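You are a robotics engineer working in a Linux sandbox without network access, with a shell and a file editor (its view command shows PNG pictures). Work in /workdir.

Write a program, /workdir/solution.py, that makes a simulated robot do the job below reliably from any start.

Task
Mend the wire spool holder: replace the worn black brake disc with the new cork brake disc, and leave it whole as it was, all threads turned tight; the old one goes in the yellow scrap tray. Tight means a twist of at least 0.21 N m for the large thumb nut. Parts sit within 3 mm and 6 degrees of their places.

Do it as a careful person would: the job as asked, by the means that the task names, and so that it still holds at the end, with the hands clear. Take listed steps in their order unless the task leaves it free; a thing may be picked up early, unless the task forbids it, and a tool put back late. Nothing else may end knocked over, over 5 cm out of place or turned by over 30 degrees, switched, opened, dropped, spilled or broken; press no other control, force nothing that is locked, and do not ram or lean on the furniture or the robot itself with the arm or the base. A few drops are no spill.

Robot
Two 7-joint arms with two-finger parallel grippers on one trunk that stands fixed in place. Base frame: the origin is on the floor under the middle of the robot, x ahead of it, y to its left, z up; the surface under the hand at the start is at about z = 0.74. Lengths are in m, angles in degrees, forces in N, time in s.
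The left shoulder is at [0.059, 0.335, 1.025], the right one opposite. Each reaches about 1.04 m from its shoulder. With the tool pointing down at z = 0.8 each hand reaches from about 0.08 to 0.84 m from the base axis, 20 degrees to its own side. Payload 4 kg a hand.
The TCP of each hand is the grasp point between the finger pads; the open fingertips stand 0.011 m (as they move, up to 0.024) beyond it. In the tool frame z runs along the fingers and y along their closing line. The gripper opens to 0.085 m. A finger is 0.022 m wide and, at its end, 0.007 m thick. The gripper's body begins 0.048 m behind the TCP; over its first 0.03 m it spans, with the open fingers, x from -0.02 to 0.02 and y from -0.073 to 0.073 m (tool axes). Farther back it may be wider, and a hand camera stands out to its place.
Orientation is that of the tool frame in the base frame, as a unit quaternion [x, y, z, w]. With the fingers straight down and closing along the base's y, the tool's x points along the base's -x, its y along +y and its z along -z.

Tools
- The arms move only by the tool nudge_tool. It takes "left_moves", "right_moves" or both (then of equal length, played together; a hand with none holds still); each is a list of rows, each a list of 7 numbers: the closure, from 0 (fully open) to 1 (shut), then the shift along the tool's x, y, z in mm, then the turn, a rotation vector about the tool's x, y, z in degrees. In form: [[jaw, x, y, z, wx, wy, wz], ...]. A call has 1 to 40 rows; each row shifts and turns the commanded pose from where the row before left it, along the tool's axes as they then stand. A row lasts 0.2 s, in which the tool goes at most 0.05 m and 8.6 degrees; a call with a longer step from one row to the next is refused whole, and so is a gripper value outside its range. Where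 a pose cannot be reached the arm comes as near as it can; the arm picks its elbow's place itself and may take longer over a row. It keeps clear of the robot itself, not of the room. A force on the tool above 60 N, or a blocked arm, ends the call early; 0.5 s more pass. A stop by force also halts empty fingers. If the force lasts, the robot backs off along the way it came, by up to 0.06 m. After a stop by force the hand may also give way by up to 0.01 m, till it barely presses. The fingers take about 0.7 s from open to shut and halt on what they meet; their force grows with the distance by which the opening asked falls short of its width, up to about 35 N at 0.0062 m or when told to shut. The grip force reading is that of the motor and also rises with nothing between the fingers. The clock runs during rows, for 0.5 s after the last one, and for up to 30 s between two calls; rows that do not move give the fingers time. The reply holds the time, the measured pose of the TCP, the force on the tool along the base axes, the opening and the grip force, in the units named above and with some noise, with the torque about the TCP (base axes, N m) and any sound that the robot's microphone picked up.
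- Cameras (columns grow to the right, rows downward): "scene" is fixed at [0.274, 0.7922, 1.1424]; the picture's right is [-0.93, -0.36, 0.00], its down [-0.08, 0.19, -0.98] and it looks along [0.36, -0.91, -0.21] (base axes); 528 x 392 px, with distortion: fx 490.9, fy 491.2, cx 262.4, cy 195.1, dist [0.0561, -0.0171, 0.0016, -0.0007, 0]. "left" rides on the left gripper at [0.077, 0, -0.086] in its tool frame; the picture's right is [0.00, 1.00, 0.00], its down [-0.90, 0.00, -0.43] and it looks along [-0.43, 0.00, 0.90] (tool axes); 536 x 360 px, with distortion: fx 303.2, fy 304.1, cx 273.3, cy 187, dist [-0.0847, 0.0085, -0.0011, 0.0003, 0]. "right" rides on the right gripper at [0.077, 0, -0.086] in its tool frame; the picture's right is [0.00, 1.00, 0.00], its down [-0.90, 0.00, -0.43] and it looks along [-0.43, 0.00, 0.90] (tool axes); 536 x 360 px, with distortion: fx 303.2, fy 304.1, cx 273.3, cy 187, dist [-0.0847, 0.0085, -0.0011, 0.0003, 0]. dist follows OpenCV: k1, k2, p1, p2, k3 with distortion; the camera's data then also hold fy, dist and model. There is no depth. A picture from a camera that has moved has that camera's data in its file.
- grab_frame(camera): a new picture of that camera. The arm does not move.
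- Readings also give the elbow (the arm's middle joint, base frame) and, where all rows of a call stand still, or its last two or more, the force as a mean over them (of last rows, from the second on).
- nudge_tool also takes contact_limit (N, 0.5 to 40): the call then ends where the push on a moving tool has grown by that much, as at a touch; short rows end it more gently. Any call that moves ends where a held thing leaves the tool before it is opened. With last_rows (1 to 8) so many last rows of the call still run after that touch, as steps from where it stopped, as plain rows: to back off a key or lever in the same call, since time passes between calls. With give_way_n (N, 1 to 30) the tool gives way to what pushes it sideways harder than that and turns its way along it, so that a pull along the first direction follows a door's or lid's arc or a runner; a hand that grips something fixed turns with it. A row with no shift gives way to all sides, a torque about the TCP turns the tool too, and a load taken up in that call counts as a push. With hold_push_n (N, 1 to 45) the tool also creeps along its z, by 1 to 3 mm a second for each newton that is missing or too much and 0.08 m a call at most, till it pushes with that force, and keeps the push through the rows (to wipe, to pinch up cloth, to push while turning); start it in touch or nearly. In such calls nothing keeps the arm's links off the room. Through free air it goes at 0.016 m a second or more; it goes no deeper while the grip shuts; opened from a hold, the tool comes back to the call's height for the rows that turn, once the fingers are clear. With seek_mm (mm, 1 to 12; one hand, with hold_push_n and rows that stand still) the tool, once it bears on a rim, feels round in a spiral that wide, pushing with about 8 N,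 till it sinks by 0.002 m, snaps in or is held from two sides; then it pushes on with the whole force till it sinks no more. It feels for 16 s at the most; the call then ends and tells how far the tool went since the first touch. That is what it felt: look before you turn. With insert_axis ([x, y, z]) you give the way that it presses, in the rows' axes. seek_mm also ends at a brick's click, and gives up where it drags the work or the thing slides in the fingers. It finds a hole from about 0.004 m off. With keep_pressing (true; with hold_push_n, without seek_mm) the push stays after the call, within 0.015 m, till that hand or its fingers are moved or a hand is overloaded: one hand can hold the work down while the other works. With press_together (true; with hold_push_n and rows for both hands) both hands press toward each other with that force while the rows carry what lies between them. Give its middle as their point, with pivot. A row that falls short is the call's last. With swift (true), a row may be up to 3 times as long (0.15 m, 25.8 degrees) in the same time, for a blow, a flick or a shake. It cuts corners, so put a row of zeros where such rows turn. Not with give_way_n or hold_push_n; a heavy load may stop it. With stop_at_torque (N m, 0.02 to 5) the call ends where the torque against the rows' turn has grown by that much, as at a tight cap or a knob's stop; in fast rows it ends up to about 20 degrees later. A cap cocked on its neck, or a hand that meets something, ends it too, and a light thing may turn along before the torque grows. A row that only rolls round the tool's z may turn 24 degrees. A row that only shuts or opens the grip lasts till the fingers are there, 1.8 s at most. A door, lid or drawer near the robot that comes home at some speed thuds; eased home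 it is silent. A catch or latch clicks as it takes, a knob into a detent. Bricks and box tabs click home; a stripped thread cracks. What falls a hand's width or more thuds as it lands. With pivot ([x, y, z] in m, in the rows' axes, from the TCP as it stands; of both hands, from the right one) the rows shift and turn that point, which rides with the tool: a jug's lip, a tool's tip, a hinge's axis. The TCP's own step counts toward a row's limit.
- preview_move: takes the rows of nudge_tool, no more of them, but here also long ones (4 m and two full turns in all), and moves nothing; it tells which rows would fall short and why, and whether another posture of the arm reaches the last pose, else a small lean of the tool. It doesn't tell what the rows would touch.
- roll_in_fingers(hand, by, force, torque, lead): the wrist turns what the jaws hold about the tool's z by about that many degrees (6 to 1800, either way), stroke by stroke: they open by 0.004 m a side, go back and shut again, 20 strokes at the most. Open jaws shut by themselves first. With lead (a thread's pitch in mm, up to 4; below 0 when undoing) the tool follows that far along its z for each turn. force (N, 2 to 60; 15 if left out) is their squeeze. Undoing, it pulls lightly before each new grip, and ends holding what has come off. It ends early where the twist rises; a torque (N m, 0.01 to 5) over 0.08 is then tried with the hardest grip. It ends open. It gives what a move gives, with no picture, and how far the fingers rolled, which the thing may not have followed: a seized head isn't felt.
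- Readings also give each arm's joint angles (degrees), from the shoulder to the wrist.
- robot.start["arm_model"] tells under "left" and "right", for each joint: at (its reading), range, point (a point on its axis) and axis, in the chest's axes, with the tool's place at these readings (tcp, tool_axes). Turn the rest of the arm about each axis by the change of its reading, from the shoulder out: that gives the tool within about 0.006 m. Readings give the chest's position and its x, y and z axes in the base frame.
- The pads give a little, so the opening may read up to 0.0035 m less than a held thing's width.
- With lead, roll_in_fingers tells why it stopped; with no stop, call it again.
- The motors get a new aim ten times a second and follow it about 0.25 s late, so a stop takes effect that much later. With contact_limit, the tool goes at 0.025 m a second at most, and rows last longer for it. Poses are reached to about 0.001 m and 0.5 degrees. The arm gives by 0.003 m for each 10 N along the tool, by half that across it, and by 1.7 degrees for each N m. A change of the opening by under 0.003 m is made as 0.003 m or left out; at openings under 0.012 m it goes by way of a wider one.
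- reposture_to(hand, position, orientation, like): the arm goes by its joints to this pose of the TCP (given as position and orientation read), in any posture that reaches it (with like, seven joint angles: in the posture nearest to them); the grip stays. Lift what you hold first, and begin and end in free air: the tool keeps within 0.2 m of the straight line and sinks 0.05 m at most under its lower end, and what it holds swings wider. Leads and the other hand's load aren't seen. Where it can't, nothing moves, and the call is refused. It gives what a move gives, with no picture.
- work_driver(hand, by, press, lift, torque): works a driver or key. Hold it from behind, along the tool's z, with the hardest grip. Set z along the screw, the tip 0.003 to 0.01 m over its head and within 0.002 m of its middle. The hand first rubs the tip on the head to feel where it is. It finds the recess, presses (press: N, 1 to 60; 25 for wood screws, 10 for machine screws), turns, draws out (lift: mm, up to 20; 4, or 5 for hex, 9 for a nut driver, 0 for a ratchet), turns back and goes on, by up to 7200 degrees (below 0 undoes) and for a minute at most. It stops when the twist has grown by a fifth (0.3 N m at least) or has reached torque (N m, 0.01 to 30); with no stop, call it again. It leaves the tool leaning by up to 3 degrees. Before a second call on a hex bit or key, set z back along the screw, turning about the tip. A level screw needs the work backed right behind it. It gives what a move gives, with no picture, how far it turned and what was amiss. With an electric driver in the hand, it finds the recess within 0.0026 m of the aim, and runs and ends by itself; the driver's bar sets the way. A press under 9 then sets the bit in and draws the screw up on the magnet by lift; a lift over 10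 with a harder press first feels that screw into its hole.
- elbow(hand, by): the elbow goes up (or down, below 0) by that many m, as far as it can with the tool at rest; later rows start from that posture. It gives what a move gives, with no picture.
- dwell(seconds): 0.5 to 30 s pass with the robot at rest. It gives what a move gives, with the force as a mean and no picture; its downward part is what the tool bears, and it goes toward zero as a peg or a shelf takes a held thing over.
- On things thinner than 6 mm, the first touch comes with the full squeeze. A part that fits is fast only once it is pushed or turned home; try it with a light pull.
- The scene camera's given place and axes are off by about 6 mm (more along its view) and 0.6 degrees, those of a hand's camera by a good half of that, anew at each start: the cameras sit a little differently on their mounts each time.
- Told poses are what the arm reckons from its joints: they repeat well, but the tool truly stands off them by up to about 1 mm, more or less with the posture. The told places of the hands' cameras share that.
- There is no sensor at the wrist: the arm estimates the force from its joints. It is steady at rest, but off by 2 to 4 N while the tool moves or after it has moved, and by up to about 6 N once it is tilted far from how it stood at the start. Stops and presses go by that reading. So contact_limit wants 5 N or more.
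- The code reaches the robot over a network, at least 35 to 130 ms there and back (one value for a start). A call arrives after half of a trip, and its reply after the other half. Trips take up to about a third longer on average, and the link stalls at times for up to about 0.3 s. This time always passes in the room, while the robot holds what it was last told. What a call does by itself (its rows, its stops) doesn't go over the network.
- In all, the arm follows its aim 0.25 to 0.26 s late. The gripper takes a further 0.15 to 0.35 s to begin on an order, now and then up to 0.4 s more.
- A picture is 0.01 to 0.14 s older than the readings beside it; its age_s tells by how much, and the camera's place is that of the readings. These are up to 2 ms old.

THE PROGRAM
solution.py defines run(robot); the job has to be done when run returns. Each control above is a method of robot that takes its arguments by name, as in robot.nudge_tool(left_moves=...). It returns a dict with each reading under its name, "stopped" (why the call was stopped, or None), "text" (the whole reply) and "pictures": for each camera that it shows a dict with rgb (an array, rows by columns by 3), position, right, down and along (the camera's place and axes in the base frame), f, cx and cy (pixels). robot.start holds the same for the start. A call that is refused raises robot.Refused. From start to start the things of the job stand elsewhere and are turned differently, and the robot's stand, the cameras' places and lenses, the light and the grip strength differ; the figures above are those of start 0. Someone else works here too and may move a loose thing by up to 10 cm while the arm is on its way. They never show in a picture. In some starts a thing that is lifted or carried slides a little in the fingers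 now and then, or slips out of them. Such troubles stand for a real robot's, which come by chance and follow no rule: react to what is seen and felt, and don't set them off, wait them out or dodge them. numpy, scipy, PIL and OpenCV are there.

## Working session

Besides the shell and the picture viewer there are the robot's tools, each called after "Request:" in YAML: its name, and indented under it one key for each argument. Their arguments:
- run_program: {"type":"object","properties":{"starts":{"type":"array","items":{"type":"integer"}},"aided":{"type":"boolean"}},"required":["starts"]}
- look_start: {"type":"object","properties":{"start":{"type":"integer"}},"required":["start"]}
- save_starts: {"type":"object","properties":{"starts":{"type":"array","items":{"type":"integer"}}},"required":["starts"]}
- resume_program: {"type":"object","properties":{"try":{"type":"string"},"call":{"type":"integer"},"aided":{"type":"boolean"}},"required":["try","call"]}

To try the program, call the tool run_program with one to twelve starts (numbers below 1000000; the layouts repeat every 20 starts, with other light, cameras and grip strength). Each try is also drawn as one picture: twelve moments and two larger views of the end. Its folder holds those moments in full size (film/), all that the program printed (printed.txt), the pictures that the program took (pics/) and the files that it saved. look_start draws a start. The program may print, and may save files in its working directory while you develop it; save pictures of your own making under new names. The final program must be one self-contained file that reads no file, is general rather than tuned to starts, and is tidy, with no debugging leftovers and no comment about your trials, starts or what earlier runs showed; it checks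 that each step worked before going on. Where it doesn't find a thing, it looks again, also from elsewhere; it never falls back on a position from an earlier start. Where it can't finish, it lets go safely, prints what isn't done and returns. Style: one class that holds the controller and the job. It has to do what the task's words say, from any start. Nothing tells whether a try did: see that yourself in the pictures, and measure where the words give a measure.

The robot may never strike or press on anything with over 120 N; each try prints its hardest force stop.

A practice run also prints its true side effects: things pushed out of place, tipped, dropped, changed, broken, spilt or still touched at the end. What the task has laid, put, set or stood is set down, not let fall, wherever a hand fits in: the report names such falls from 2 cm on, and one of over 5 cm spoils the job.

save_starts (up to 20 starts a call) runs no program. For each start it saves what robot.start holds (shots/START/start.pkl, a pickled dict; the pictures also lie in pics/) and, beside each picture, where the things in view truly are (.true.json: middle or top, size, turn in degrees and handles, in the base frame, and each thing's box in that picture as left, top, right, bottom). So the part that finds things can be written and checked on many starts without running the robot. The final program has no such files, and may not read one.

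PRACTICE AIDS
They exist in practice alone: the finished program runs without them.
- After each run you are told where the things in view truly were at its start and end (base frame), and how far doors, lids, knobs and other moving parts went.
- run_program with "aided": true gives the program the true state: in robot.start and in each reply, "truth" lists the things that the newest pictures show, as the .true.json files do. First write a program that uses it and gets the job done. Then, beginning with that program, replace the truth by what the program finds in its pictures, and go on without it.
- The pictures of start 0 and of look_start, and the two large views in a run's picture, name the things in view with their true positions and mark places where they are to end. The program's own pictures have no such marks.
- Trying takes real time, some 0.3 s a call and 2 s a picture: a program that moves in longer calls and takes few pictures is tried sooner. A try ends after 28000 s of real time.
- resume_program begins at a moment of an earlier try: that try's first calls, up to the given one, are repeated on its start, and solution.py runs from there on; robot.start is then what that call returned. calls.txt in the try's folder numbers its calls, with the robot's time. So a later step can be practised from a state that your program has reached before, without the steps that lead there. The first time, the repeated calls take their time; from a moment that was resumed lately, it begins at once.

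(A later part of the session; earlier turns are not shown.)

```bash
            if self.shows(view, name, pose) and self.apart(pose, self.holder) > 0.02:
                return pose
        return None

    def find_on_spindle(self, view, name, underside):
        """The pose of a part that is on the spindle at about a height, or None."""
        pose = self.resting(name, self.holder.at, underside)
        found = self.fit_part(view, name, pose, np.diag([0.001, 0.001, 0.003]), (1.0, 1.0, 2.0))
        fits = self.apart(found, pose) < 0.004 and abs(found.at[2] - pose.at[2]) < 0.005
        return found if fits and self.shows(view, name, found) else None

    def lookouts(self):
        """Goes from lookout to lookout and yields a picture from each."""
        if not self.held:
            self.set_jaw(FULL_OPENING)
        if self.aim[0][2] < LOOKOUT_Z - 0.01:
            self.move(self.aim[0] * FLAT + max(self.aim[0][2], OVER_Z) * UP)
            self.move((self.aim[0] + 0.4 * ([*LOOKOUTS[0][:2], 0.0] - self.aim[0])) * FLAT + LOOKOUT_Z * UP)
        for x, y, heading, tilt in LOOKOUTS:
            if not self.move([x, y, LOOKOUT_Z], heading, tilt):
                self.go_home()
                self.move([x, y, LOOKOUT_Z], heading, tilt)
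            yield self.look()

    def search(self, what, find):
        """Looks from the lookouts until find gives something for a picture."""
        for view in self.lookouts():
            found = find(view)
            if found:
                return found
        raise RuntimeError(f"the {what} is not in sight")

    def miss(self, name, near, why):
        """Notes that a part is not where it should be, and ends the step."""
        if name in self.stack:
            self.stack.remove(name)
        self.loose[name] = self.resting(name, near, self.floor_at(near))
        self.fallen.add(name)
        raise RuntimeError(why)
E
cat > src/30_plan.py <<'E'

    # ---------------------------------------------------------------- room and reach

    def room(self, points, skip=()):
        """The least distance from the points to the things on the bench, each taken as solid from its top down."""
        def beside_box(frame, half):
            out = np.abs(self.local(frame, points)) - half
            return np.where(out.max(1) > 0, np.linalg.norm(np.maximum(out, 0), axis=1), out.max(1))

        def beside_post(place, radius):
            return np.linalg.norm((points - place)[:, :2], axis=1) - radius

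        things = [(beside_box(self.holder, FOOT_HALF), FOOT_Z),
                  (beside_post(self.world(self.holder, POST_AT), 0.009), POST_Z)]
        if "stack" not in skip:
            things += [(beside_post(self.holder.at, 0.018), PARTS["cork disc"].seat),
                       (beside_post(self.holder.at, 0.005), TIP_Z)]
            things += [(beside_post(self.holder.at, self.radius(name)), PARTS[name].seat + self.height(name))
                       for name in self.stack]
        if self.tray:
            things.append((np.abs(beside_box(self.tray, TRAY_HALF - 0.0015)) - 0.0015, TRAY_RIM_Z))
        for name, pose in self.loose.items():
            if name not in skip:
                shape = self.part_points(name, pose)
                things.append((beside_post(pose.at, np.linalg.norm((shape - pose.at)[:, :2], axis=1).max()),
                               shape[:, 2].max()))
        least = min(np.hypot(np.maximum(beside, 0), np.maximum(points[:, 2] - top, 0)).min() for beside, top in things)
        # The leaflet stands behind the board and leans away from it.
        return min(least, (0.025 + 0.33 * (points[:, 2] - BENCH_Z) - self.behind_board(points)).min())

    def strain(self, position, axes):
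        """How near a pose is to the limits of the arm: 0 at ease, 1 or more out of reach."""
        model = self.robot.start["arm_model"]["left"]
        shoulder, elbow, wrist = np.array(model["point"])[[1, 3, 5]]
        upper, fore = np.linalg.norm(elbow - shoulder), np.linalg.norm(wrist - elbow)
        way = (position - np.linalg.norm(model["tcp"] - wrist) * axes[:, 2]
               - shoulder - np.array(self.reading["chest position"]))
        span = np.linalg.norm(way)
        far, near = (span - 0.58) / (upper + fore - 0.008 - 0.58), (0.38 - span) / 0.09
        if max(far, near) >= 1:
            return max(far, near)
        way /= span
        along = (span ** 2 + fore ** 2 - upper ** 2) / (2 * span)
        above = UP - way[2] * way
        forearm = (along * way - np.sqrt(fore ** 2 - along ** 2) * above / np.linalg.norm(above)) / fore
        return max(0.0, far, near, (np.degrees(np.arccos(forearm @ axes[:, 2])) - 95.0) / 20.0)

    @staticmethod
    def tilt_for(name):
        return 0.0 if name == "nut" else SLANT

    def grasp_at(self, name, pose, heading, tilt):
        """Where the TCP stands to hold a part: the pads' ends round its middle, but over its underside."""
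        part, axes = PARTS[name], self.axes(heading, tilt)
        below = PAD_HALF * (abs(axes[2, 0]) + abs(axes[2, 2]))
        rise = max(0.0, below + part.lift - self.depth(name, pose.axis))
        return pose.at + rise * UP - (self.tip(part.width) - PAD_HALF) * axes[:, 2]

    def grasp_cost(self, name, pose, heading, tilt):
        position, axes = self.grasp_at(name, pose, heading, tilt), self.axes(heading, tilt)
        strain = max(self.strain(position, axes), self.strain(position + 0.06 * UP, axes))
        if strain >= 1:
            return np.inf
        skip = (name, "stack") if self.apart(pose, self.holder) < 0.005 else (name,)
        room = self.room(position + self.hand_points(PARTS[name].width + PLAY) @ axes.T, skip)
        if room < 0.0015:
            return np.inf
        return strain ** 2 + abs(heading - HOME_HEADING) / 120 + 3 * max(0.0, 1 - room / 0.012) ** 2

    def best_grasp(self, name, pose, tilt, step=10.0):
        """The heading at which the hand best fits round a part, with its cost: infinite if none does."""
        cost, heading = min((self.grasp_cost(name, pose, heading, tilt), heading)
                            for heading in np.arange(-180.0, 91.0, step))
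        return SimpleNamespace(cost=cost, heading=heading, tilt=tilt)

    def heading_for(self, name, pose, tilt):
        grasp = self.best_grasp(name, pose, tilt)
        if np.isinf(grasp.cost):
            raise RuntimeError(f"the hand does not fit round the {name}")
        return grasp.heading

    def free_spot(self, name, tilt):
        """An upright pose on the bare board, near the holder and in no other thing's way, and the heading for it."""
        spots, choices = GRID[::12, ::12][self.board.bare[::12, ::12] > self.radius(name) + 0.02], []
        for spot in spots:
            pose = self.resting(name, spot, BOARD_Z)
            if self.apart(pose, self.holder) < 0.4 and self.floor_at(spot) == BOARD_Z:
                room = self.room(self.part_points(name, pose))
                if room > 0.02:
                    choices.append((4 * self.apart(pose, self.holder) + 40 * max(0.0, 0.05 - room), pose))
        least, best = np.inf, None
        for cost, pose in sorted(choices, key=lambda choice: choice[0]):
            if cost >= least:
                break
            grasps = [self.best_grasp(name, pose, each, 30.0) for each in dict.fromkeys((tilt, self.tilt_for(name)))]
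            cost += sum(grasp.cost for grasp in grasps)
            if cost < least and self.leaves_way_to_cork(name, pose):
                least, best = cost, (pose, grasps[0].heading)
        if best is None:
            raise RuntimeError(f"there is no free place on the board for the {name}")
        return best

    def leaves_way_to_cork(self, name, pose):
        cork = self.loose.get("cork disc")
        if cork is None:
            return True
        before = self.best_grasp("cork disc", cork, SLANT, 30.0)
        self.loose[name] = pose
        after = self.grasp_cost("cork disc", cork, before.heading, SLANT)
        del self.loose[name]
        return after <= before.cost + 0.2

    def travel(self, position, heading, tilt):
        """Goes up, across and down to a pose, as low as the things in between allow."""
        start, end = np.array([*self.aim[0], self.heading, self.tilt]), np.array([*position, heading, tilt])
        body = self.hand_points(max(self.opening, FULL_OPENING * (1 - self.jaw)))
        if self.held:
            body = np.vstack([body, self.part_points(self.held.name, self.held)])

        def stations(corners):
            return np.vstack([np.linspace(a, b, 2 + int(max(np.linalg.norm((b - a)[:2]) / 0.015, np.hypot(*(b - a)[3:]) / 5)))
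                              for a, b in zip(corners, corners[1:])])

        def worst(corners):
            return max(self.strain(each[:3] * FLAT + OVER_Z * UP, self.axes(*each[3:])) for each in stations(corners))

        # Turn on the way, or else before or after it.
        corners = min([start, end], [start, np.r_[start[:3], end[3:]], end], [start, np.r_[end[:3], start[3:]], end],
                      key=lambda each: max(worst(each), 0.9) + 0.02 * len(each))
        sweep = np.vstack([each[:3] * FLAT + body @ self.axes(*each[3:]).T for each in stations(corners)])
        z = max(min(start[2], end[2]), BOARD_Z + 0.02 - sweep[:, 2].min())
        sweep = sweep[sweep[:, 2] < 0.2]
        while z < TIP_Z + 0.1 and self.room(sweep + z * UP) < 0.01:
            z += 0.01
        legs = [np.r_[each[:2], z, each[3:]] for each in corners] + [end]
        for last, leg in zip([start] + legs, legs):
            if np.abs(leg - last).max() > 0.0002 and not self.move(leg[:3], *leg[3:]):
                raise RuntimeError("the arm did not get where it was sent")
E
cat > src/40_hand.py <<'E'

    # ---------------------------------------------------------------- taking and laying down

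    def hold(self, name, pose):
        position, axes = self.pose()
        self.held = SimpleNamespace(name=name, at=axes.T @ (pose.at - position), axis=axes.T @ pose.axis)
        self.loose.pop(name, None)
        if name in self.stack:
            self.stack.remove(name)

    def close_on(self, name, pose):
        self.open_to(0.0)
        if not -0.005 < self.opening - PARTS[name].width < 0.003:
            self.open_to(PARTS[name].width + PLAY)
            raise RuntimeError(f"the fingers did not close on the {name}")
        self.hold(name, pose)

    def let_go(self):
        name, self.held = self.held.name, None
        self.open_to(PARTS[name].width + PLAY)

    def check_hold(self, view):
        """Measures where the part sits in the fingers; returns by how much that differs, or None if it is not seen."""
        name, before = self.held.name, self.in_hand()
        closing = self.pose()[1][:, 1]
        shifts = np.array([0.004 * np.cross(closing, UP), 0.004 * UP, 0.001 * closing])
        pose = self.fit_part(view, name, before, shifts, (2.0, 3.0))
        if not self.shows(view, name, pose):
            return None
        # The depth in a single picture is rough, so a small change of height counts for none.
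        if abs(pose.at[2] - before.at[2]) < 0.002:
            pose.at[2] = before.at[2]
        self.hold(name, pose)
        return pose.at - before.at

    def tool_for(self, pose, heading, tilt):
        return pose.at - self.axes(heading, tilt) @ self.held.at

    def take(self, name, heading, tilt):
        """Takes a loose part if it is still where it was; else notes where it is now. Returns whether it is held."""
        def still_there(slack):
            pose = self.find_part(self.look(), name)
            if pose is None:
                self.miss(name, self.loose[name].at, f"the {name} is no longer where it was")
            before, self.loose[name] = self.loose[name], pose
            return self.apart(pose, before) < slack and abs(pose.axis @ before.axis) > 0.98

        clear = 2 * self.depth(name, self.loose[name].axis) + 0.03
        self.set_jaw(PARTS[name].width + PLAY)
        self.travel(self.grasp_at(name, self.loose[name], heading, tilt) + clear * UP, heading, tilt)
        if not (still_there(0.008) and still_there(0.001)):
            return False
        position = self.grasp_at(name, self.loose[name], heading, tilt)
        self.move(position + clear * UP)
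        self.creep_to(position[2])
        self.settle()
        if not still_there(0.003):
            self.move(position + clear * UP)
            return False
        self.close_on(name, self.loose[name])
        return True

    def pick(self, name):
        """Takes a loose part, upright and at the tilt that the spindle calls for."""
        for _ in range(8):
            pose = self.loose[name]
            grasp = self.best_grasp(name, pose, self.tilt_for(name))
            if self.lean(pose) > 8 or np.isinf(grasp.cost):
                self.rearrange(name)
            elif self.take(name, grasp.heading, grasp.tilt):
                return
        raise RuntimeError(f"the {name} could not be taken")

    def rearrange(self, name):
        """Takes a part that has tipped or lies in a tight place as best it can, and stands it on a free spot."""
        pose, choices = self.loose[name], []
        for axis in [pose.axis] + [-pose.axis] * (name not in ONE_WAY_UP):
            lean = np.degrees(np.arccos(np.clip(axis[2], -1.0, 1.0)))
            headings = np.arange(-180.0, 91.0, 15.0) if abs(axis[2]) > 0.99 else [None]
            for way in (1, -1):
                for heading in headings:
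                    heading = self.heading_of(way * axis) if heading is None else heading
                    for tilt in np.arange(TILTS[0], TILTS[1] + 1, 11.0):
                        after = float(np.clip(tilt + way * lean, *TILTS))
                        short = lean - abs(after - tilt)
                        # A flat part that is let go a little past its edge falls onto its face.
                        if short <= (25 if lean < 150 else 70):
                            cost = self.grasp_cost(name, pose, heading, tilt) + short / 25 + max(0.0, -min(tilt, after)) / 45
                            choices.append((cost, heading, tilt, after))
        cost, heading, tilt, after = min(choices)
        if np.isinf(cost):
            raise RuntimeError(f"the hand does not fit round the {name}")
        if self.take(name, heading, tilt):
            self.park(after)

    def park(self, tilt):
        pose, heading = self.free_spot(self.held.name, tilt)
        self.set_down(pose.at, BOARD_Z, heading, tilt)

    def set_down(self, place, floor, heading, tilt):
        """Lowers the part in the hand till it rests, lets go and sees that it is there."""
        name = self.held.name
        pose = self.resting(name, place, floor, self.axes(heading, tilt) @ self.held.axis)
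        self.travel(self.tool_for(pose, heading, tilt) + 0.05 * UP, heading, tilt)
        self.check_hold(self.look())
        for _ in range(2):
            self.feel(pose.at[2] - self.in_hand().at[2] - 0.012)
            if self.in_hand().at[2] - pose.at[2] < 0.004:
                break
            self.check_hold(self.look())
        if self.in_hand().at[2] - pose.at[2] > 0.012:
            raise RuntimeError(f"something is in the way where the {name} should go")
        self.loose[name] = self.resting(name, self.in_hand().at, floor)
        self.let_go()
        self.move(self.aim[0] + (self.height(name) + 0.035) * UP)
        if self.lean(pose) > 30:
            self.fallen.add(name)
        found = self.find_part(self.look(), name)
        if found is None:
            self.miss(name, place, f"the {name} is not where it was set down")
        self.loose[name] = found
        self.fallen.discard(name)

    # ---------------------------------------------------------------- at the spindle

    def look_at_holder(self, tilt, heading=None):
        """Brings the hand over the spindle, measures anew where that stands, and returns the picture."""
        name = self.stack[-1] if self.stack else MENDED[0]
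        for _ in range(4):
            facing = self.heading_for(name, self.seated(name), tilt) if heading is None else heading
            self.travel(self.grasp_at(name, self.seated(name), facing, tilt) * FLAT + OVER_Z * UP, facing, tilt)
            view = self.look()
            holder = self.fit_holder([view], self.holder.at, self.holder.yaw, (0.006, 0.006))
            if holder.support < BORNE_OUT:
                holder = self.find_holder(view) or self.search("holder", self.find_holder)
            before, self.holder = self.holder, holder
            if self.apart(holder, before) < 0.003:
                if tilt:
                    self.holder.at = self.spindle_tip(view)
                return view
        raise RuntimeError("the holder does not stand still")

    def spindle_tip(self, view):
        """The spindle's place by the rim of its end alone, which lies as near the camera as a part in the hand."""
        ring, solids = self.circle(UP, 48), self.solids(("spindle",))

        def model(values, _):
            points = self.holder.at + values[:2] @ SIDEWAYS + TIP_Z * UP + (PARTS["spindle"].outline[-1][0] + values[2]) * ring
            return points, np.cross(UP, ring), solids, self.mount

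        values, support = self.fit([view], model, [0.0007, 0.0007, 0.0002])
        return self.holder.at + values[:2] @ SIDEWAYS * (support > 0.7 and np.hypot(*values[:2]) < 0.0015)

    def lift_off(self):
        """Draws the part in the hand straight up till it is clear of the spindle."""
        for _ in range(3):
            short = TIP_Z + 0.012 - self.in_hand().at[2] + self.height(self.held.name) / 2
            if short < 0.004:
                return
            self.creep_to(self.aim[0][2] + short, 12.0)
            self.check_hold(self.look())
        raise RuntimeError(f"the {self.held.name} does not come off the spindle")

    def take_off(self):
        """Takes the top part off the spindle."""
        name = self.stack[-1]
        self.set_jaw(PARTS[name].width + PLAY)
        if not self.find_on_spindle(self.look_at_holder(SLANT), name, PARTS[name].seat):
            self.miss(name, self.holder.at, f"the {name} is not on the spindle")
        position = self.grasp_at(name, self.seated(name), self.heading, SLANT)
        self.move(position * FLAT + OVER_Z * UP)
        self.creep_to(position[2])
        self.settle()
        self.close_on(name, self.seated(name))
        self.lift_off()

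    def lower_onto_spindle(self, heading, rest):
        """Threads the part in the hand over the spindle, down to where its underside should come to rest."""
        name, tilt = self.held.name, self.tilt_for(self.held.name)

        def over(gap):
            return self.tool_for(self.resting(name, self.holder.at, TIP_Z + gap), heading, tilt)

        def gap():
            return self.in_hand().at[2] - self.height(name) / 2 - rest

        self.travel(over(0.02), heading, tilt)
        view = self.look()
        slid = self.check_hold(view)
        if slid is None or np.linalg.norm(slid * FLAT) > 0.004 or abs(slid[2]) > 0.4 * self.height(name):
            raise RuntimeError(f"the {name} has slid in the fingers")
        if not tilt:
            holder = self.fit_holder([view], self.holder.at, self.holder.yaw, (0.004, 0.004))
            if holder.support < BORNE_OUT:
                raise RuntimeError("the holder is no longer where it was")
            self.holder = holder
        self.move(over(0.005))
        self.settle(self.held.at)
        for _ in range(4):
            self.feel(-gap() - 0.008)
            if gap() > 0.003:
                self.check_hold(self.look())
            if gap() < -0.006:
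                break
            if gap() <= 0.003:
                return
            self.play([[self.jaw] + STILL] * 5, hold_push_n=5.0, seek_mm=3.0, insert_axis=(-self.pose()[1][2]).tolist())
            self.aim_here()
        raise RuntimeError(f"the {name} does not go onto the spindle")

    def put_on(self, name):
        self.pick(name)
        self.lower_onto_spindle(self.heading_for(name, self.seated(name), SLANT), PARTS[name].seat)
        self.let_go()
        self.stack.append(name)
        self.creep_to(OVER_Z, 12.0)
        if not self.find_on_spindle(self.look_at_holder(SLANT), name, PARTS[name].seat):
            self.miss(name, self.holder.at, f"the {name} does not sit on the spindle")

    # ---------------------------------------------------------------- the thumb nut

    def reach_round_nut(self, heading):
        """Sets the open fingers round the nut on the spindle; returns its pose."""
        if self.wrist_flipped():
            self.go_home()
        self.set_jaw(PARTS["nut"].width + PLAY)
        view = self.look_at_holder(0.0, heading)
        fits = [self.find_on_spindle(view, "nut", PARTS["nut"].seat + turns * PITCH) for turns in (0, 3, THREAD_TURNS)]
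        if not any(fits):
            self.miss("nut", self.holder.at, "the nut is not on the spindle")
        nut = max(filter(None, fits), key=lambda fit: fit.support)
        position = self.grasp_at("nut", nut, heading, 0.0)
        self.move(position * FLAT + OVER_Z * UP)
        self.creep_to(position[2])
        self.settle()
        return nut

    def thread_holds(self):
        """Tries with a light pull whether the nut in the fingers is on its thread."""
        start = self.aim[0]
        held = self.feel(0.009, 6.0) < 0.004
        if held:
            self.move(start, step=0.005)
        return held

    def regrip(self, heading):
        self.open_to(PARTS["nut"].width + PLAY)
        self.roll(heading)

    def undo_nut(self):
        """Unscrews the nut and lifts it off."""
        nut = self.reach_round_nut(STROKE[0])
        turns = (nut.at[2] - self.seated("nut").at[2]) / PITCH
        above = self.pose()[0][2] - nut.at[2]
        for _ in range(11):
            self.open_to(0.0)
            turns += self.roll(STROKE[1], PITCH) / 360
            if turns > THREAD_TURNS - 1.0 and not self.thread_holds():
                self.hold("nut", SimpleNamespace(at=self.pose()[0] - above * UP, axis=UP))
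                self.lift_off()
                self.roll(HOME_HEADING)
                return
            self.regrip(STROKE[0])
        raise RuntimeError("the nut does not come off its thread")

    def start_nut(self):
        """Sets the nut on the spindle, starts it on its thread and runs it nearly down."""
        if self.wrist_flipped():
            self.go_home()
        self.pick("nut")
        self.travel(self.tool_for(self.resting("nut", self.holder.at, TIP_Z + 0.02), HOME_HEADING, 0.0), HOME_HEADING, 0.0)
        self.roll(STROKE[1])
        self.lower_onto_spindle(STROKE[1], PARTS["nut"].seat + THREAD_TURNS * PITCH)
        self.held = None
        self.stack.append("nut")
        for _ in range(3):
            self.move(self.aim[0] - 0.0007 * UP)
            turns = self.roll(STROKE[0], PITCH) / 360
            if self.thread_holds():
                break
            self.feel(-0.015)
            self.regrip(STROKE[1])
            self.open_to(0.0)
        else:
            self.open_to(PARTS["nut"].width + PLAY)
            raise RuntimeError("the nut does not catch its thread")
        for _ in range(8):
            if turns + (STROKE[1] - STROKE[0]) / 360 > THREAD_TURNS - 0.4:
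                break
            self.regrip(STROKE[1])
            self.open_to(0.0)
            turns += self.roll(STROKE[0], PITCH) / 360
        self.open_to(PARTS["nut"].width + PLAY)
        self.creep_to(OVER_Z, 12.0)

    def tighten_nut(self):
        """Turns the nut until it bears the twist twice running, and sees that it is down on the stack."""
        self.reach_round_nut(0.0)
        borne = False
        for twist in TWISTS:
            reply = self.call("roll_in_fingers", hand="left", by=720, lead=1000 * PITCH, force=15, torque=twist)
            before, borne = borne, "rose to the torque" in (reply["stopped"] or "")
            if before and borne:
                break
        self.aim_here()
        self.open_to(PARTS["nut"].width + PLAY)
        self.creep_to(OVER_Z, 12.0)
        nut = self.find_on_spindle(self.look_at_holder(0.0, HOME_HEADING), "nut", PARTS["nut"].seat)
        self.tight = bool(borne and nut and nut.at[2] - self.seated("nut").at[2] < 0.002)
        if not self.tight:
            raise RuntimeError("the nut is not tight")
E
cat > src/50_job.py <<'E'

    # ---------------------------------------------------------------- the job

    def survey(self):
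        """Finds the holder, calibrates the camera on it, and finds the board, the tray and the cork disc."""
        self.play(self.rows_between(self.pose("right"), (np.array([0.32, -0.32, 1.2]), self.axes(150.0, 0.0)), 0.0), "right")
        self.go_home()
        views, self.holder, self.mount = [], None, np.zeros(6)
        for view in self.lookouts():
            views.append(view)
            if self.holder is None:
                self.balance(view)
                self.holder = self.find_holder(view)
            if self.holder and len(views) > 1:
                break
        else:
            raise RuntimeError("the holder is not in sight")
        self.map_board(views)
        heading = self.heading_for("spring", self.seated("spring"), SLANT)
        for back, heading, tilt in ((0.07, heading, SLANT), (0, HOME_HEADING, 0.0), (0, 20.0, 0.0), (0, STROKE[0], 0.0)):
            self.travel(self.holder.at - back * self.level(heading) + OVER_Z * UP, heading, tilt)
            views.append(self.look())
        holder = max((self.fit_holder(views[-4:], self.holder.at, self.holder.yaw + turn, (0.014, 0.014), True)
                      for turn in (0, 180)), key=lambda each: each.support)
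        self.mount = holder.mount
        holder = self.fit_holder(views[-5:], holder.at, holder.yaw, (0.002, 0.002), True)
        if holder.support < BORNE_OUT:
            raise RuntimeError("the holder does not look as it should")
        self.holder, self.mount = holder, holder.mount
        self.map_board(views)

        def find_cork(view):
            return self.find_part(view, "cork disc")

        self.tray = next(filter(None, map(self.find_tray, views)), None) or self.search("tray", self.find_tray)
        self.loose["cork disc"] = next(filter(None, map(find_cork, views)), None) or self.search("cork disc", find_cork)

    def in_tray(self, name):
        pose = self.loose.get(name)
        return bool(pose) and self.within(self.tray, TRAY_HALF - 0.6 * self.radius(name), pose.at)

    def scrap(self):
        """Lays the worn disc, which is in the hand, in the tray."""
        for _ in range(4):
            heading = self.heading_for("worn disc", self.resting("worn disc", self.tray.at, TRAY_FLOOR_Z), TRAY_SLANT)
            self.travel(self.tray.at - 0.08 * self.level(heading) + (OVER_Z + 0.02) * UP, heading, TRAY_SLANT)
            before, self.tray = self.tray, self.find_tray(self.look()) or self.search("tray", self.find_tray)
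            if self.apart(self.tray, before) < 0.015:
                self.set_down(self.tray.at, TRAY_FLOOR_Z, heading, TRAY_SLANT)
                return
        raise RuntimeError("the tray does not stand still")

    def recover(self):
        """After a step that did not work: gets clear, looks where things are, and empties the hand."""
        self.aim_here()
        if self.held and self.apart(self.in_hand(), self.holder) < 0.01:
            self.lift_off()
        elif not self.held and self.opening < 0.045:
            self.open_to(0.045)
        self.move(self.aim[0] * FLAT + max(self.aim[0][2], OVER_Z) * UP, step=0.005, contact_limit=20.0)
        self.go_home()
        view = self.look()
        self.holder = self.find_holder(view) or self.search("holder", self.find_holder)
        self.tray = self.find_tray(view) or self.tray
        for name in set(self.loose) - self.fallen:
            self.loose[name] = self.find_part(view, name) or self.loose[name]
        if self.held:
            self.park(float(np.clip(np.degrees(np.arctan2(self.held.axis[0], -self.held.axis[2])), *TILTS)))
        if not self.fallen:
            self.set_jaw(FULL_OPENING)
            self.look_at_holder(SLANT)

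    def find_fallen(self, name):
        """Looks for a part on the spindle, round its last place, and from the lookouts."""
        def find(view):
            return self.find_part(view, name)

        self.set_jaw(FULL_OPENING)
        view = self.look_at_holder(SLANT)
        rests = [PARTS[name].seat] + [PARTS[name].seat + THREAD_TURNS * PITCH] * (name == "nut")
        if any(self.find_on_spindle(view, name, rest) for rest in rests):
            self.stack.append(name)
            del self.loose[name]
        else:
            pose = self.find_on_spindle(view, name, SHOULDER_Z) or self.look_round(name) or self.search(name, find)
            self.loose[name] = pose
            if self.apart(pose, self.holder) > 0.02:
                self.loose[name] = self.look_round(name) or pose
        self.fallen.discard(name)

    def look_round(self, name):
        """Looks for a loose part from close above its last place."""
        place = self.loose[name].at * FLAT + OVER_Z * UP
        for heading, tilt in ((HOME_HEADING, 35.0), (-40.0, 35.0), (-150.0, 10.0), (20.0, 35.0)):
            axes = self.axes(heading, tilt)
            if self.strain(place, axes) < 0.9 and self.room(place + self.hand_points(FULL_OPENING) @ axes.T) > 0.01:
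                self.travel(place, heading, tilt)
                pose = self.find_part(self.look(), name)
                if pose:
                    return pose
        return None

    def check_scrap(self):
        """Sees from above, with the hand clear, whether the worn disc still lies in the tray."""
        def find_both(view):
            self.tray = self.find_tray(view) or self.tray
            return self.find_part(view, "worn disc")

        self.loose["worn disc"] = self.search("worn disc", find_both)
        return self.in_tray("worn disc")

    def next_step(self):
        """Does what is due; returns whether the job is done."""
        if self.fallen:
            self.find_fallen(min(self.fallen))
        elif self.stack != MENDED[:len(self.stack)]:
            self.undo_nut() if self.stack[-1] == "nut" else self.take_off()
            self.scrap() if self.held.name == "worn disc" else self.park(self.tilt_for(self.held.name))
        elif not self.in_tray("worn disc"):
            self.pick("worn disc")
            self.scrap()
        elif self.stack != MENDED:
            self.start_nut() if MENDED[len(self.stack)] == "nut" else self.put_on(MENDED[len(self.stack)])
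        elif not self.tight:
            self.tighten_nut()
        else:
            return self.check_scrap()
        return False

    def give_up(self):
        """Sets down what is in the hand, draws back and says what is left to do."""
        try:
            self.aim_here()
            if self.held:
                self.feel(BENCH_Z - self.in_hand().at[2])
                self.let_go()
            elif self.opening < 0.045:
                self.open_to(0.045)
            self.move(self.aim[0] * FLAT + max(self.aim[0][2], OVER_Z + 0.03) * UP, step=0.005, contact_limit=20.0)
        except RuntimeError as trouble:
            print(f"While letting go: {trouble}.")
        left = [f"the {name} is not back on the spindle" for name in MENDED[1:] if name not in self.stack]
        left += ["the cork disc is not fitted"] * ("cork disc" not in self.stack)
        left += ["the worn disc is not in the tray"] * (not self.in_tray("worn disc"))
        left += ["the nut has not been tightened"] * (not self.tight)
        print("Not done: " + "; ".join(left or ["the last check"]) + ".")

    def mend(self):
        surveyed, setbacks, shaken = False, 0, False
        for _ in range(60):
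            try:
                if not surveyed:
                    self.survey()
                    surveyed = True
                elif shaken:
                    self.recover()
                elif self.next_step():
                    print("The cork disc is fitted, the nut is tight and the worn disc lies in the tray.")
                    return
                shaken = False
            except RuntimeError as trouble:
                print(f"Setback: {trouble}.")
                setbacks, shaken = setbacks + 1, True
                if setbacks > MOST_SETBACKS:
                    break
        self.give_up()


def run(robot):
    SpoolHolderRepair(robot).mend()
E
cat > dev/vt.py <<'E'
"""offline vision harness"""
import os
os.environ['OMP_NUM_THREADS']=os.environ['OPENBLAS_NUM_THREADS']='1'
import sys, pickle, glob, time, numpy as np, cv2
cv2.setNumThreads(1)
src=''.join(open('/workdir/src/'+f).read() for f in sorted(os.listdir('/workdir/src')) if f.endswith('.py'))
open('/workdir/dev/all.py','w').write(src)
exec(compile(src,'/workdir/dev/all.py','exec'))
np.set_printoptions(suppress=True, precision=2, linewidth=200)
NAMES = {'nut': 'large thumb nut', 'spring': 'brake spring', 'collar': 'red clamp collar', 'spool': 'small blue spool', 'plate': 'brass carrier plate', 'worn disc': 'worn black brake disc', 'cork disc': 'cork brake disc'}
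class Fake:
    Refused=KeyError
    def __init__(s): s.start=pickle.load(open('/workdir/shots/0/start.pkl','rb'))
    def grab_frame(s,camera): return dict(s.D['rep'],pictures={'left':s.D['pic']},stopped=None)
    def dwell(s,seconds): return dict(s.D['rep'],stopped=None)
def newjob(): return SpoolHolderRepair(Fake())
def load(j,f):
    D=j.robot.D=pickle.load(open(f,'rb')); j.stack=list(D['stack']); j.held=D['held']
    for k,v in D.get('state',{}).items(): setattr(j,k,v)
    v=j.look(); v.D=D; return v
def truth_holder(D):
    t=D['truth']['spool holder foot']; return SimpleNamespace(at=np.array(t['centre'])*FLAT,yaw=t['yaw'])
def draw(j,v,pts,solids,scale=3,crop=None):
    im=np.ascontiguousarray(v.lens['rgb'][...,::-1]).copy()
    c,_=cv2.findContours(v.clear,cv2.RETR_LIST,cv2.CHAIN_APPROX_NONE)
    im=cv2.resize(im,None,fx=scale,fy=scale,interpolation=cv2.INTER_CUBIC)
    cv2.polylines(im,[((k+.5)*scale).astype(np.int32) for k in c],True,(255,0,255),1)
    u=j.project(v,pts[j.visible(v,pts,solids)])
    for p in u: cv2.circle(im,tuple(int(x*16) for x in (p+.5)*scale-.5),16,(0,255,0),-1,cv2.LINE_AA,4)
    if crop:
        c=(u.mean(0)*scale).astype(int); im=cv2.getRectSubPix(im,(crop,crop),(float(c[0]),float(c[1])))
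    return im
E
cat > dev/v5.py <<'E'
from vt import *
from multiprocessing import Pool
def one(s):
    j=newjob(); D=pickle.load(open(f'/workdir/shots/{s}/start.pkl','rb')); import json
    T={}
    for c in ['scene','left','right']:
        for t in json.load(open(f'/workdir/shots/{s}/pics/000_{c}.true.json'))['things']: T[t['name']]=t
    j.robot.D={'rep':{k:v for k,v in D.items() if k!='pictures'},'pic':D['pictures']['left']}
    v=j.look(); j.balance(v); t=time.time(); j.holder=j.find_holder(v); t=time.time()-t
    f=lambda p,n,y=True: None if p is None else ((p.at-T[n].get('centre',T[n].get('top')))[:2]*1000).round().tolist()+([round(p.yaw-T[n]['yaw'])] if y else [])+[round(float(getattr(p,'support',0)),2)] if n in T else '?'
    o=[s,j.white,'H',f(j.holder,'spool holder foot'),'%.1fs'%t]
    if j.holder:
        j.map_board([v]); j.tray=j.find_tray(v)
        o+=['T',f(j.tray,'scrap tray'),'C',f(j.find_part(v,'cork disc'),'cork brake disc',False),'B',j.board.at[:2],j.board.half,round(j.board.yaw)]
    return ' '.join(map(str,o))
print(*Pool(4).map(one,range(24)),sep='\n')
E
cd dev && python3 v5.py
```

```text
0 [ 0.11 -0.19] H [2.0, -1.0, 0, 0.82] 2.2s T [-0.0, 3.0, 1, 0.0] C [2.0, -0.0, 0.86] B [0.58 0.12] [0.42 0.16] -89
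1 [ 0.09 -0.19] H [-1.0, -1.0, 0, 0.78] 2.2s T [-1.0, 4.0, 0, 0.0] C [-2.0, -3.0, 0.93] B [0.51 0.1 ] [0.39 0.16] -92
2 [ 0.09 -0.19] H [2.0, -0.0, 0, 0.75] 2.2s T [0.0, -1.0, -2, 0.0] C [1.0, -2.0, 0.74] B [0.59 0.07] [0.42 0.16] -88
3 [ 0.09 -0.14] H [-2.0, 3.0, 0, 0.73] 2.1s T [-4.0, 10.0, -1, 0.0] C [1.0, 3.0, 0.95] B [0.55 0.07] [0.41 0.16] -89
4 [ 0.08 -0.2 ] H [-11.0, 1.0, 1, 0.68] 4.1s T [-16.0, 5.0, 2, 0.0] C [-13.0, -1.0, 0.87] B [0.57 0.03] [0.42 0.16] -89
5 [ 0.08 -0.2 ] H [-4.0, 2.0, 0, 0.72] 2.1s T [-4.0, 8.0, 0, 0.0] C [-4.0, 0.0, 0.86] B [0.46 0.13] [0.4  0.16] -94
6 [ 0.07 -0.13] H [-4.0, -4.0, 0, 0.78] 1.8s T [-7.0, 0.0, 2, 0.0] C [-5.0, -5.0, 0.81] B [0.59 0.06] [0.42 0.16] -92
7 [ 0.11 -0.21] H [-0.0, -2.0, 1, 0.73] 2.1s T [-4.0, 3.0, 0, 0.0] C [2.0, -3.0, 0.88] B [0.62 0.2 ] [0.41 0.16] -87
8 [ 0.11 -0.23] H [-3.0, -11.0, -1, 0.56] 2.0s T [-10.0, -5.0, 5, 0.0] C None B [0.68 0.05] [0.42 0.16] -89
9 [ 0.13 -0.23] H [-4.0, 1.0, -1, 0.77] 2.1s T [-6.0, 4.0, -1, 0.0] C [-4.0, 2.0, 0.91] B [0.47 0.07] [0.42 0.16] -89
10 [ 0.1 -0.2] H [-3.0, 3.0, 0, 0.82] 2.1s T None C [-5.0, 2.0, 0.93] B [0.6  0.22] [0.34 0.16] -90
11 [ 0.08 -0.17] H [4.0, 1.0, 0, 0.8] 2.1s T None C [4.0, 2.0, 1.0] B [0.66 0.01] [0.42 0.16] -89
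12 [ 0.09 -0.19] H [-3.0, 3.0, 0, 0.79] 2.2s T [-6.0, 8.0, 0, 0.0] C [-2.0, 1.0, 0.97] B [0.56 0.25] [0.34 0.16] -90
13 [ 0.09 -0.18] H [-1.0, 0.0, 0, 0.82] 4.1s T None C [-1.0, -2.0, 0.89] B [0.64 0.12] [0.42 0.16] -88
14 [ 0.13 -0.25] H [-0.0, -4.0, 0, 0.79] 4.1s T [-4.0, -4.0, -1, 0.0] C [-0.0, -5.0, 0.95] B [0.64 0.13] [0.42 0.16] -91
15 [ 0.1  -0.16] H [2.0, -6.0, -1, 0.78] 1.9s T None C [3.0, -6.0, 0.99] B [0.68 0.06] [0.42 0.16] -90
16 [ 0.12 -0.2 ] H [0.0, 0.0, 0, 0.76] 2.3s T None C [0.0, -0.0, 0.96] B [0.47 0.22] [0.29 0.13] -90
17 [ 0.18 -0.23] H [-7.0, -3.0, -1, 0.78] 2.2s T [-8.0, 2.0, 0, 0.0] C [-6.0, -3.0, 0.92] B [0.44 0.23] [0.38 0.16] -92
18 [ 0.07 -0.14] H [-4.0, 1.0, 0, 0.75] 2.1s T [-5.0, 3.0, 0, 0.0] C [-5.0, -0.0, 0.81] B [0.55 0.11] [0.42 0.16] -94
19 [ 0.06 -0.2 ] H [-0.0, 1.0, 0, 0.74] 2.1s T [-2.0, 7.0, 1, 0.0] C [-0.0, 1.0, 0.83] B [0.48 0.14] [0.39 0.16] -91
20 [ 0.08 -0.22] H [-2.0, 5.0, 0, 0.75] 2.1s T [-6.0, 11.0, 0, 0.0] C [-3.0, 6.0, 0.85] B [0.58 0.13] [0.42 0.16] -89
21 [ 0.13 -0.2 ] H [-2.0, 2.0, 0, 0.75] 1.0s T [-4.0, 3.0, -1, 0.0] C [-4.0, 3.0, 0.88] B [0.51 0.08] [0.42 0.16] -92
22 [ 0.01 -0.09] H [1.0, -5.0, 0, 0.76] 1.4s T [-3.0, -5.0, -1, 0.0] C [1.0, -5.0, 0.9] B [0.59 0.06] [0.42 0.16] -88
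23 [ 0.05 -0.22] H [3.0, 3.0, 4, 0.66] 1.0s T [2.0, 6.0, 1, 0.0] C [1.0, 2.0, 0.88] B [0.55 0.07] [0.42 0.16] -88
```

```bash
cd /workdir; ls; wc -l src/*.py; cat src/00_head.py src/10_arm.py
```

```text
all.py
dev
pics
runs
shots
solution.py
src
start0
v
  116 src/00_head.py
  146 src/10_arm.py
  141 src/15_shapes.py
  304 src/20_see.py
  138 src/30_plan.py
  311 src/40_hand.py
  170 src/50_job.py
 1326 total
"""Replace the worn brake disc of a wire spool holder.

The left arm undoes the thumb nut, lays the parts of the stack out on the board, puts the worn disc
in the scrap tray, builds the stack up again on the cork disc and tightens the nut. All places come
from the left hand's camera, by fitting the known shapes to the edges in its pictures.

Lengths are in m and angles in degrees. The tool's orientation is a heading (where the camera's side
of the hand faces, about the base's z) and a tilt (how far the fingers lean that way from straight down).
"""
from types import SimpleNamespace

import cv2
import numpy as np
from scipy.spatial.transform import Rotation

UP = np.array([0.0, 0.0, 1.0])
FLAT = np.array([1.0, 1.0, 0.0])
SIDEWAYS = np.eye(3)[:2]

# The workplace.
BENCH_Z = 0.740
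BOARD_Z = BENCH_Z + 0.012
TRAY_HALF = np.array([0.06, 0.05])
TRAY_FLOOR_Z = BOARD_Z + 0.004
TRAY_RIM_Z = BOARD_Z + 0.024
FOOT_HALF = np.array([0.0748, 0.0646])
FOOT_Z = BOARD_Z + 0.020
FOOT_BEVEL = 0.003
POST_AT = np.array([0.060, 0.050])
POST_Z = BOARD_Z + 0.115
SHOULDER_Z = BOARD_Z + 0.135
TIP_Z = BOARD_Z + 0.158
PITCH = 0.00125
THREAD_TURNS = 6.0
TWISTS = (0.35, 0.35, 0.30, 0.30, 0.26, 0.26)       # N m, asked in turn until the nut bears one twice

# Round things. outline: (radius, height) from the underside up; seat: the underside's height on the
# holder; width: what the fingers close on; lift: the least height of the fingers over the underside.
PARTS = {
    "nut": SimpleNamespace(
        outline=[(0.0095, 0), (0.0095, 0.004), (0.01585, 0.004), (0.01585, 0.014)],
        hole=0.004, seat=BOARD_Z + 0.141, width=0.032, lift=0.002),
    "spring": SimpleNamespace(
        outline=[(0.0095, 0), (0.0095, 0.022)],
        hole=0.0078, seat=BOARD_Z + 0.119, width=0.019, lift=0.002),
    "collar": SimpleNamespace(
        outline=[(0.0189, 0), (0.0189, 0.0085), (0.010, 0.014)],
        hole=0.0054, seat=BOARD_Z + 0.105, width=0.038, lift=0.001),
    "spool": SimpleNamespace(
        outline=[(0.0269, 0), (0.0269, 0.004), (0.025, 0.004), (0.025, 0.048), (0.0269, 0.048), (0.0269, 0.052)],
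        hole=0.0054, seat=BOARD_Z + 0.053, width=0.054, lift=0.002),
    "plate": SimpleNamespace(
        outline=[(0.027, 0), (0.027, 0.009)],
        hole=0.0054, seat=BOARD_Z + 0.044, width=0.054, lift=0.001),
    "worn disc": SimpleNamespace(
        outline=[(0.0249, 0), (0.0249, 0.008)],
        hole=0.0054, seat=BOARD_Z + 0.036, width=0.050, lift=0.001),
    "cork disc": SimpleNamespace(
        outline=[(0.0249, 0), (0.0249, 0.008)],
        hole=0.0054, seat=BOARD_Z + 0.036, width=0.050, lift=0.001),
    "spindle": SimpleNamespace(
        outline=[(0.018, 0), (0.018, 0.016), (0.005, 0.016), (0.005, 0.114),
                 (0.004, 0.115), (0.004, 0.137), (0.0029, 0.138)],
        hole=0, seat=FOOT_Z),
    "post": SimpleNamespace(outline=[(0.0025, 0), (0.0025, 0.075)], hole=0, seat=FOOT_Z),
}
MENDED = ["cork disc", "plate", "spool", "collar", "spring", "nut"]
ONE_WAY_UP = ("nut", "collar")

# Colours as log(red / green) and log(blue / green), less those of the board, and how much they vary.
TINTS = {
    "board": (0.0, 0.0, 0.05), "bench": (-0.33, 0.02, 0.08), "foot": (-0.17, 0.24, 0.06),
    "tray": (0.17, -0.98, 0.2), "nut": (0.06, -0.5, 0.13), "spring": (-0.05, 0.14, 0.06),
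    "collar": (0.9, 0.1, 0.25), "spool": (-0.47, 0.72, 0.2), "plate": (0.02, -0.43, 0.14),
    "worn disc": (-0.04, 0.15, 0.07), "cork disc": (0.33, -0.45, 0.12),
}
CELL = 0.002
GRID = np.stack(np.meshgrid(np.arange(0.15, 1.0, CELL), np.arange(-0.55, 0.8, CELL), [0.0]), -1)[:, :, 0]
EDGE = 0.03             # the least contrast that counts as an edge
BORNE_OUT = 0.45        # the share of a shape's edges that a picture has to show

# The hand.
FULL_OPENING = 0.0855
PAD_HALF = 0.011
KNUCKLE = np.array([[x, y, z] for x in (-0.02, 0.02) for y, z in ((0.06, -0.065), (0.008, -0.08))])
PLAY = 0.012            # how much wider than a part the fingers open round it
SLANT = 55.0            # the tilt at which the spindle passes in front of the hand and its camera
TRAY_SLANT = 42.0       # the tilt at which the fingers' links clear the tray's rim
TILTS = (-45.0, 65.0)   # the tilts at which the hand clears the board
HOME_HEADING = -90.0
STROKE = (-170.0, 110.0)
HOME_JOINTS = [0, 25, -25, 65, 10, 90, 150]
OVER_Z = TIP_Z + 0.04
LOOKOUT_Z = 1.09
LOOKOUTS = [(0.48, 0.18, -180.0, 0.0), (0.36, 0.05, -180.0, 0.0), (0.5, -0.05, -150.0, -10.0), (0.42, 0.42, -180.0, 0.0),
            (0.55, 0.3, -90.0, 25.0), (0.6, 0.1, -90.0, 10.0), (0.62, 0.12, 0.0, 35.0)]
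STILL = [0.0] * 6
MOST_SETBACKS = 12


class SpoolHolderRepair:
    """The controller of the arms and the job. A step that does not work raises RuntimeError."""

    def __init__(self, robot):
        self.robot = robot
        self.reading = dict(robot.start)
        self.aim = self.pose()
        self.heading, self.tilt, self.jaw = -180.0, 0.0, 0.0
        self.mount = np.zeros(6)        # how far the camera sits from its told place: shift and turn
        self.white = None               # the board's colour in this light
        self.holder = self.board = self.tray = None
        self.stack = ["worn disc"] + MENDED[1:]
        self.loose = {}                 # the parts off the spindle, as last seen
        self.fallen = set()             # those of them that may lie anywhere and any way up
        self.held = None                # the part in the fingers, in the tool's frame
        self.tight = False

    # ---------------------------------------------------------------- the arm

    @staticmethod
    def level(heading):
        return np.array([np.cos(np.radians(heading)), np.sin(np.radians(heading)), 0.0])

    @staticmethod
    def heading_of(way):
        return (np.degrees(np.arctan2(way[1], way[0])) + 210.0) % 360.0 - 210.0

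    def axes(self, heading, tilt):
        ahead, lean = self.level(heading), np.radians(tilt)
        x = ahead * np.cos(lean) + UP * np.sin(lean)
        z = ahead * np.sin(lean) - UP * np.cos(lean)
        return np.column_stack([x, np.cross(z, x), z])

    def call(self, control, **arguments):
        try:
            reply = getattr(self.robot, control)(**arguments)
        except self.robot.Refused as refusal:
            raise RuntimeError(f"{control} was refused: {refusal}") from refusal
        self.reading.update(reply)
        if self.held and (self.opening < PARTS[self.held.name].width - 0.007 or "left the tool" in (reply.get("stopped") or "")):
            name, pose, self.held = self.held.name, self.in_hand(), None
            self.aim_here()
            self.miss(name, pose.at, f"the {name} slipped out of the fingers")
        return reply

    def pose(self, hand="left"):
        return (np.array(self.reading[hand + "_position"], float),
                Rotation.from_quat(self.reading[hand + "_orientation"]).as_matrix())

    @property
    def opening(self):
        return self.reading["left_gripper_width"]

    @staticmethod
    def rows_between(start, end, jaw):
        shift = end[0] - start[0]
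        spin = Rotation.from_matrix(start[1].T @ end[1]).as_rotvec()
        count = int(max(1, np.ceil(np.linalg.norm(shift) / 0.045), np.ceil(np.degrees(np.linalg.norm(spin)) / 8.0)))
        rows = []
        for i in range(count):
            now = start[1] @ Rotation.from_rotvec(spin * i / count).as_matrix()
            rows.append([float(v) for v in (jaw, *(now.T @ shift * 1000 / count), *np.degrees(spin / count))])
        return rows

    def play(self, rows, hand="left", **options):
        """Plays rows of any number; returns why they were stopped, or None."""
        for first in range(0, len(rows), 40):
            stopped = self.call("nudge_tool", **{hand + "_moves": rows[first:first + 40]}, **options)["stopped"]
            if stopped:
                return stopped
        return None

    def move(self, position, heading=None, tilt=None, step=0.035, **options):
        """Moves in a straight line; returns whether the tool got there."""
        heading = self.heading if heading is None else heading
        tilt = self.tilt if tilt is None else tilt
        start, position = self.aim[0], np.array(position, float)
        count = int(max(1, np.ceil(np.linalg.norm(position - start) / step),
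                        np.ceil(np.hypot(heading - self.heading, tilt - self.tilt) / 7.5)))
        rows, last = [], self.aim
        for share in np.arange(1, count + 1) / count:
            now = (start + share * (position - start),
                   self.axes(self.heading + share * (heading - self.heading), self.tilt + share * (tilt - self.tilt)))
            rows += self.rows_between(last, now, self.jaw)
            last = now
        stopped = self.play(rows, **options)
        self.aim, self.heading, self.tilt = last, heading, tilt
        if stopped or np.linalg.norm(self.pose()[0] - position) > 0.006 or self.askew() > 4.0:
            self.aim_here()
            return False
        return True

    def askew(self):
        return np.degrees(Rotation.from_matrix(self.pose()[1].T @ self.aim[1]).magnitude())

    def aim_here(self):
        """Takes the measured pose for the commanded one, as the robot does after a stop."""
        self.aim = self.pose()
        axes = self.aim[1]
        self.heading = self.heading_of(np.cross(UP, axes[:, 1]))
        self.tilt = np.degrees(np.arctan2(axes[:, 2] @ self.level(self.heading), -axes[2, 2]))

    def settle(self, lever=(0.0, 0.0, 0.0)):
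        """Corrects what the arm is short of its aim, judged at a point given in the tool's frame."""
        goal = self.aim[0] + self.aim[1] @ lever
        for _ in range(4):
            position, axes = self.pose()
            short, askew = goal - position - axes @ lever, self.askew() > 0.7
            if np.linalg.norm(short * [1.0, 1.0, 0.6]) < 0.0004 and not askew:
                return
            end = self.aim if askew else (position + 0.8 * short, axes)
            if self.play(self.rows_between((position, axes), end, self.jaw) + [[self.jaw] + STILL]):
                self.aim_here()
                return

    def feel(self, rise, limit=7.0):
        """Moves slowly straight up or down until something pushes back; returns how far the tool went."""
        line, before = (self.aim, self.heading, self.tilt), self.pose()[0][2]
        if not self.move(self.aim[0] + rise * UP, step=0.005, contact_limit=limit):
            (start, axes), here = line[0], self.aim[0]
            if np.linalg.norm((here - start) * FLAT) < 0.003:
                self.aim, self.heading, self.tilt = (start * FLAT + here[2] * UP, axes), *line[1:]
        return abs(self.pose()[0][2] - before)

    def creep_to(self, z, limit=7.0):
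        """Moves slowly up or down to a height that should be free to reach."""
        for _ in range(2):
            self.feel(z - self.aim[0][2], limit)
            if abs(self.pose()[0][2] - z) < 0.003:
                return
        raise RuntimeError("something is in the hand's way")

    def set_jaw(self, opening):
        self.jaw = float(np.clip(1.0 - opening / FULL_OPENING, 0.0, 1.0))

    def open_to(self, opening):
        self.set_jaw(opening)
        self.play([[self.jaw] + STILL])

    def roll(self, heading, pitch=0.0):
        """Turns the upright tool quickly about its own axis, along a thread; returns by how much it turned."""
        before, count = self.heading, int(abs(heading - self.heading) / 23.0) + 1
        rise = pitch * (heading - before) / 360
        row = [self.jaw, 0.0, 0.0, float(-1000 * rise / count), 0.0, 0.0, float((before - heading) / count)]
        stopped = self.play([row] * count + [[self.jaw] + STILL])
        turned = self.aim[1] @ Rotation.from_euler("z", before - heading, degrees=True).as_matrix()
        self.aim, self.heading = (self.aim[0] + rise * UP, turned), heading
        if stopped or self.askew() > 4.0:
            self.aim_here()
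        return abs(self.heading - before)

    def go_home(self):
        """Rises over everything and takes the arm's plain posture at the first lookout."""
        x, y, heading, tilt = LOOKOUTS[0]
        self.move(self.aim[0] * FLAT + max(self.aim[0][2], OVER_Z) * UP)
        self.move((self.aim[0] + 0.4 * ([x, y, 0.0] - self.aim[0])) * FLAT + (LOOKOUT_Z + 0.03) * UP)
        self.call("reposture_to", hand="left", position=[x, y, LOOKOUT_Z], like=HOME_JOINTS,
                  orientation=Rotation.from_matrix(self.axes(heading, tilt)).as_quat().tolist())
        self.aim_here()

    def wrist_flipped(self):
        return self.reading["left_joint angles"][5] < 0
```

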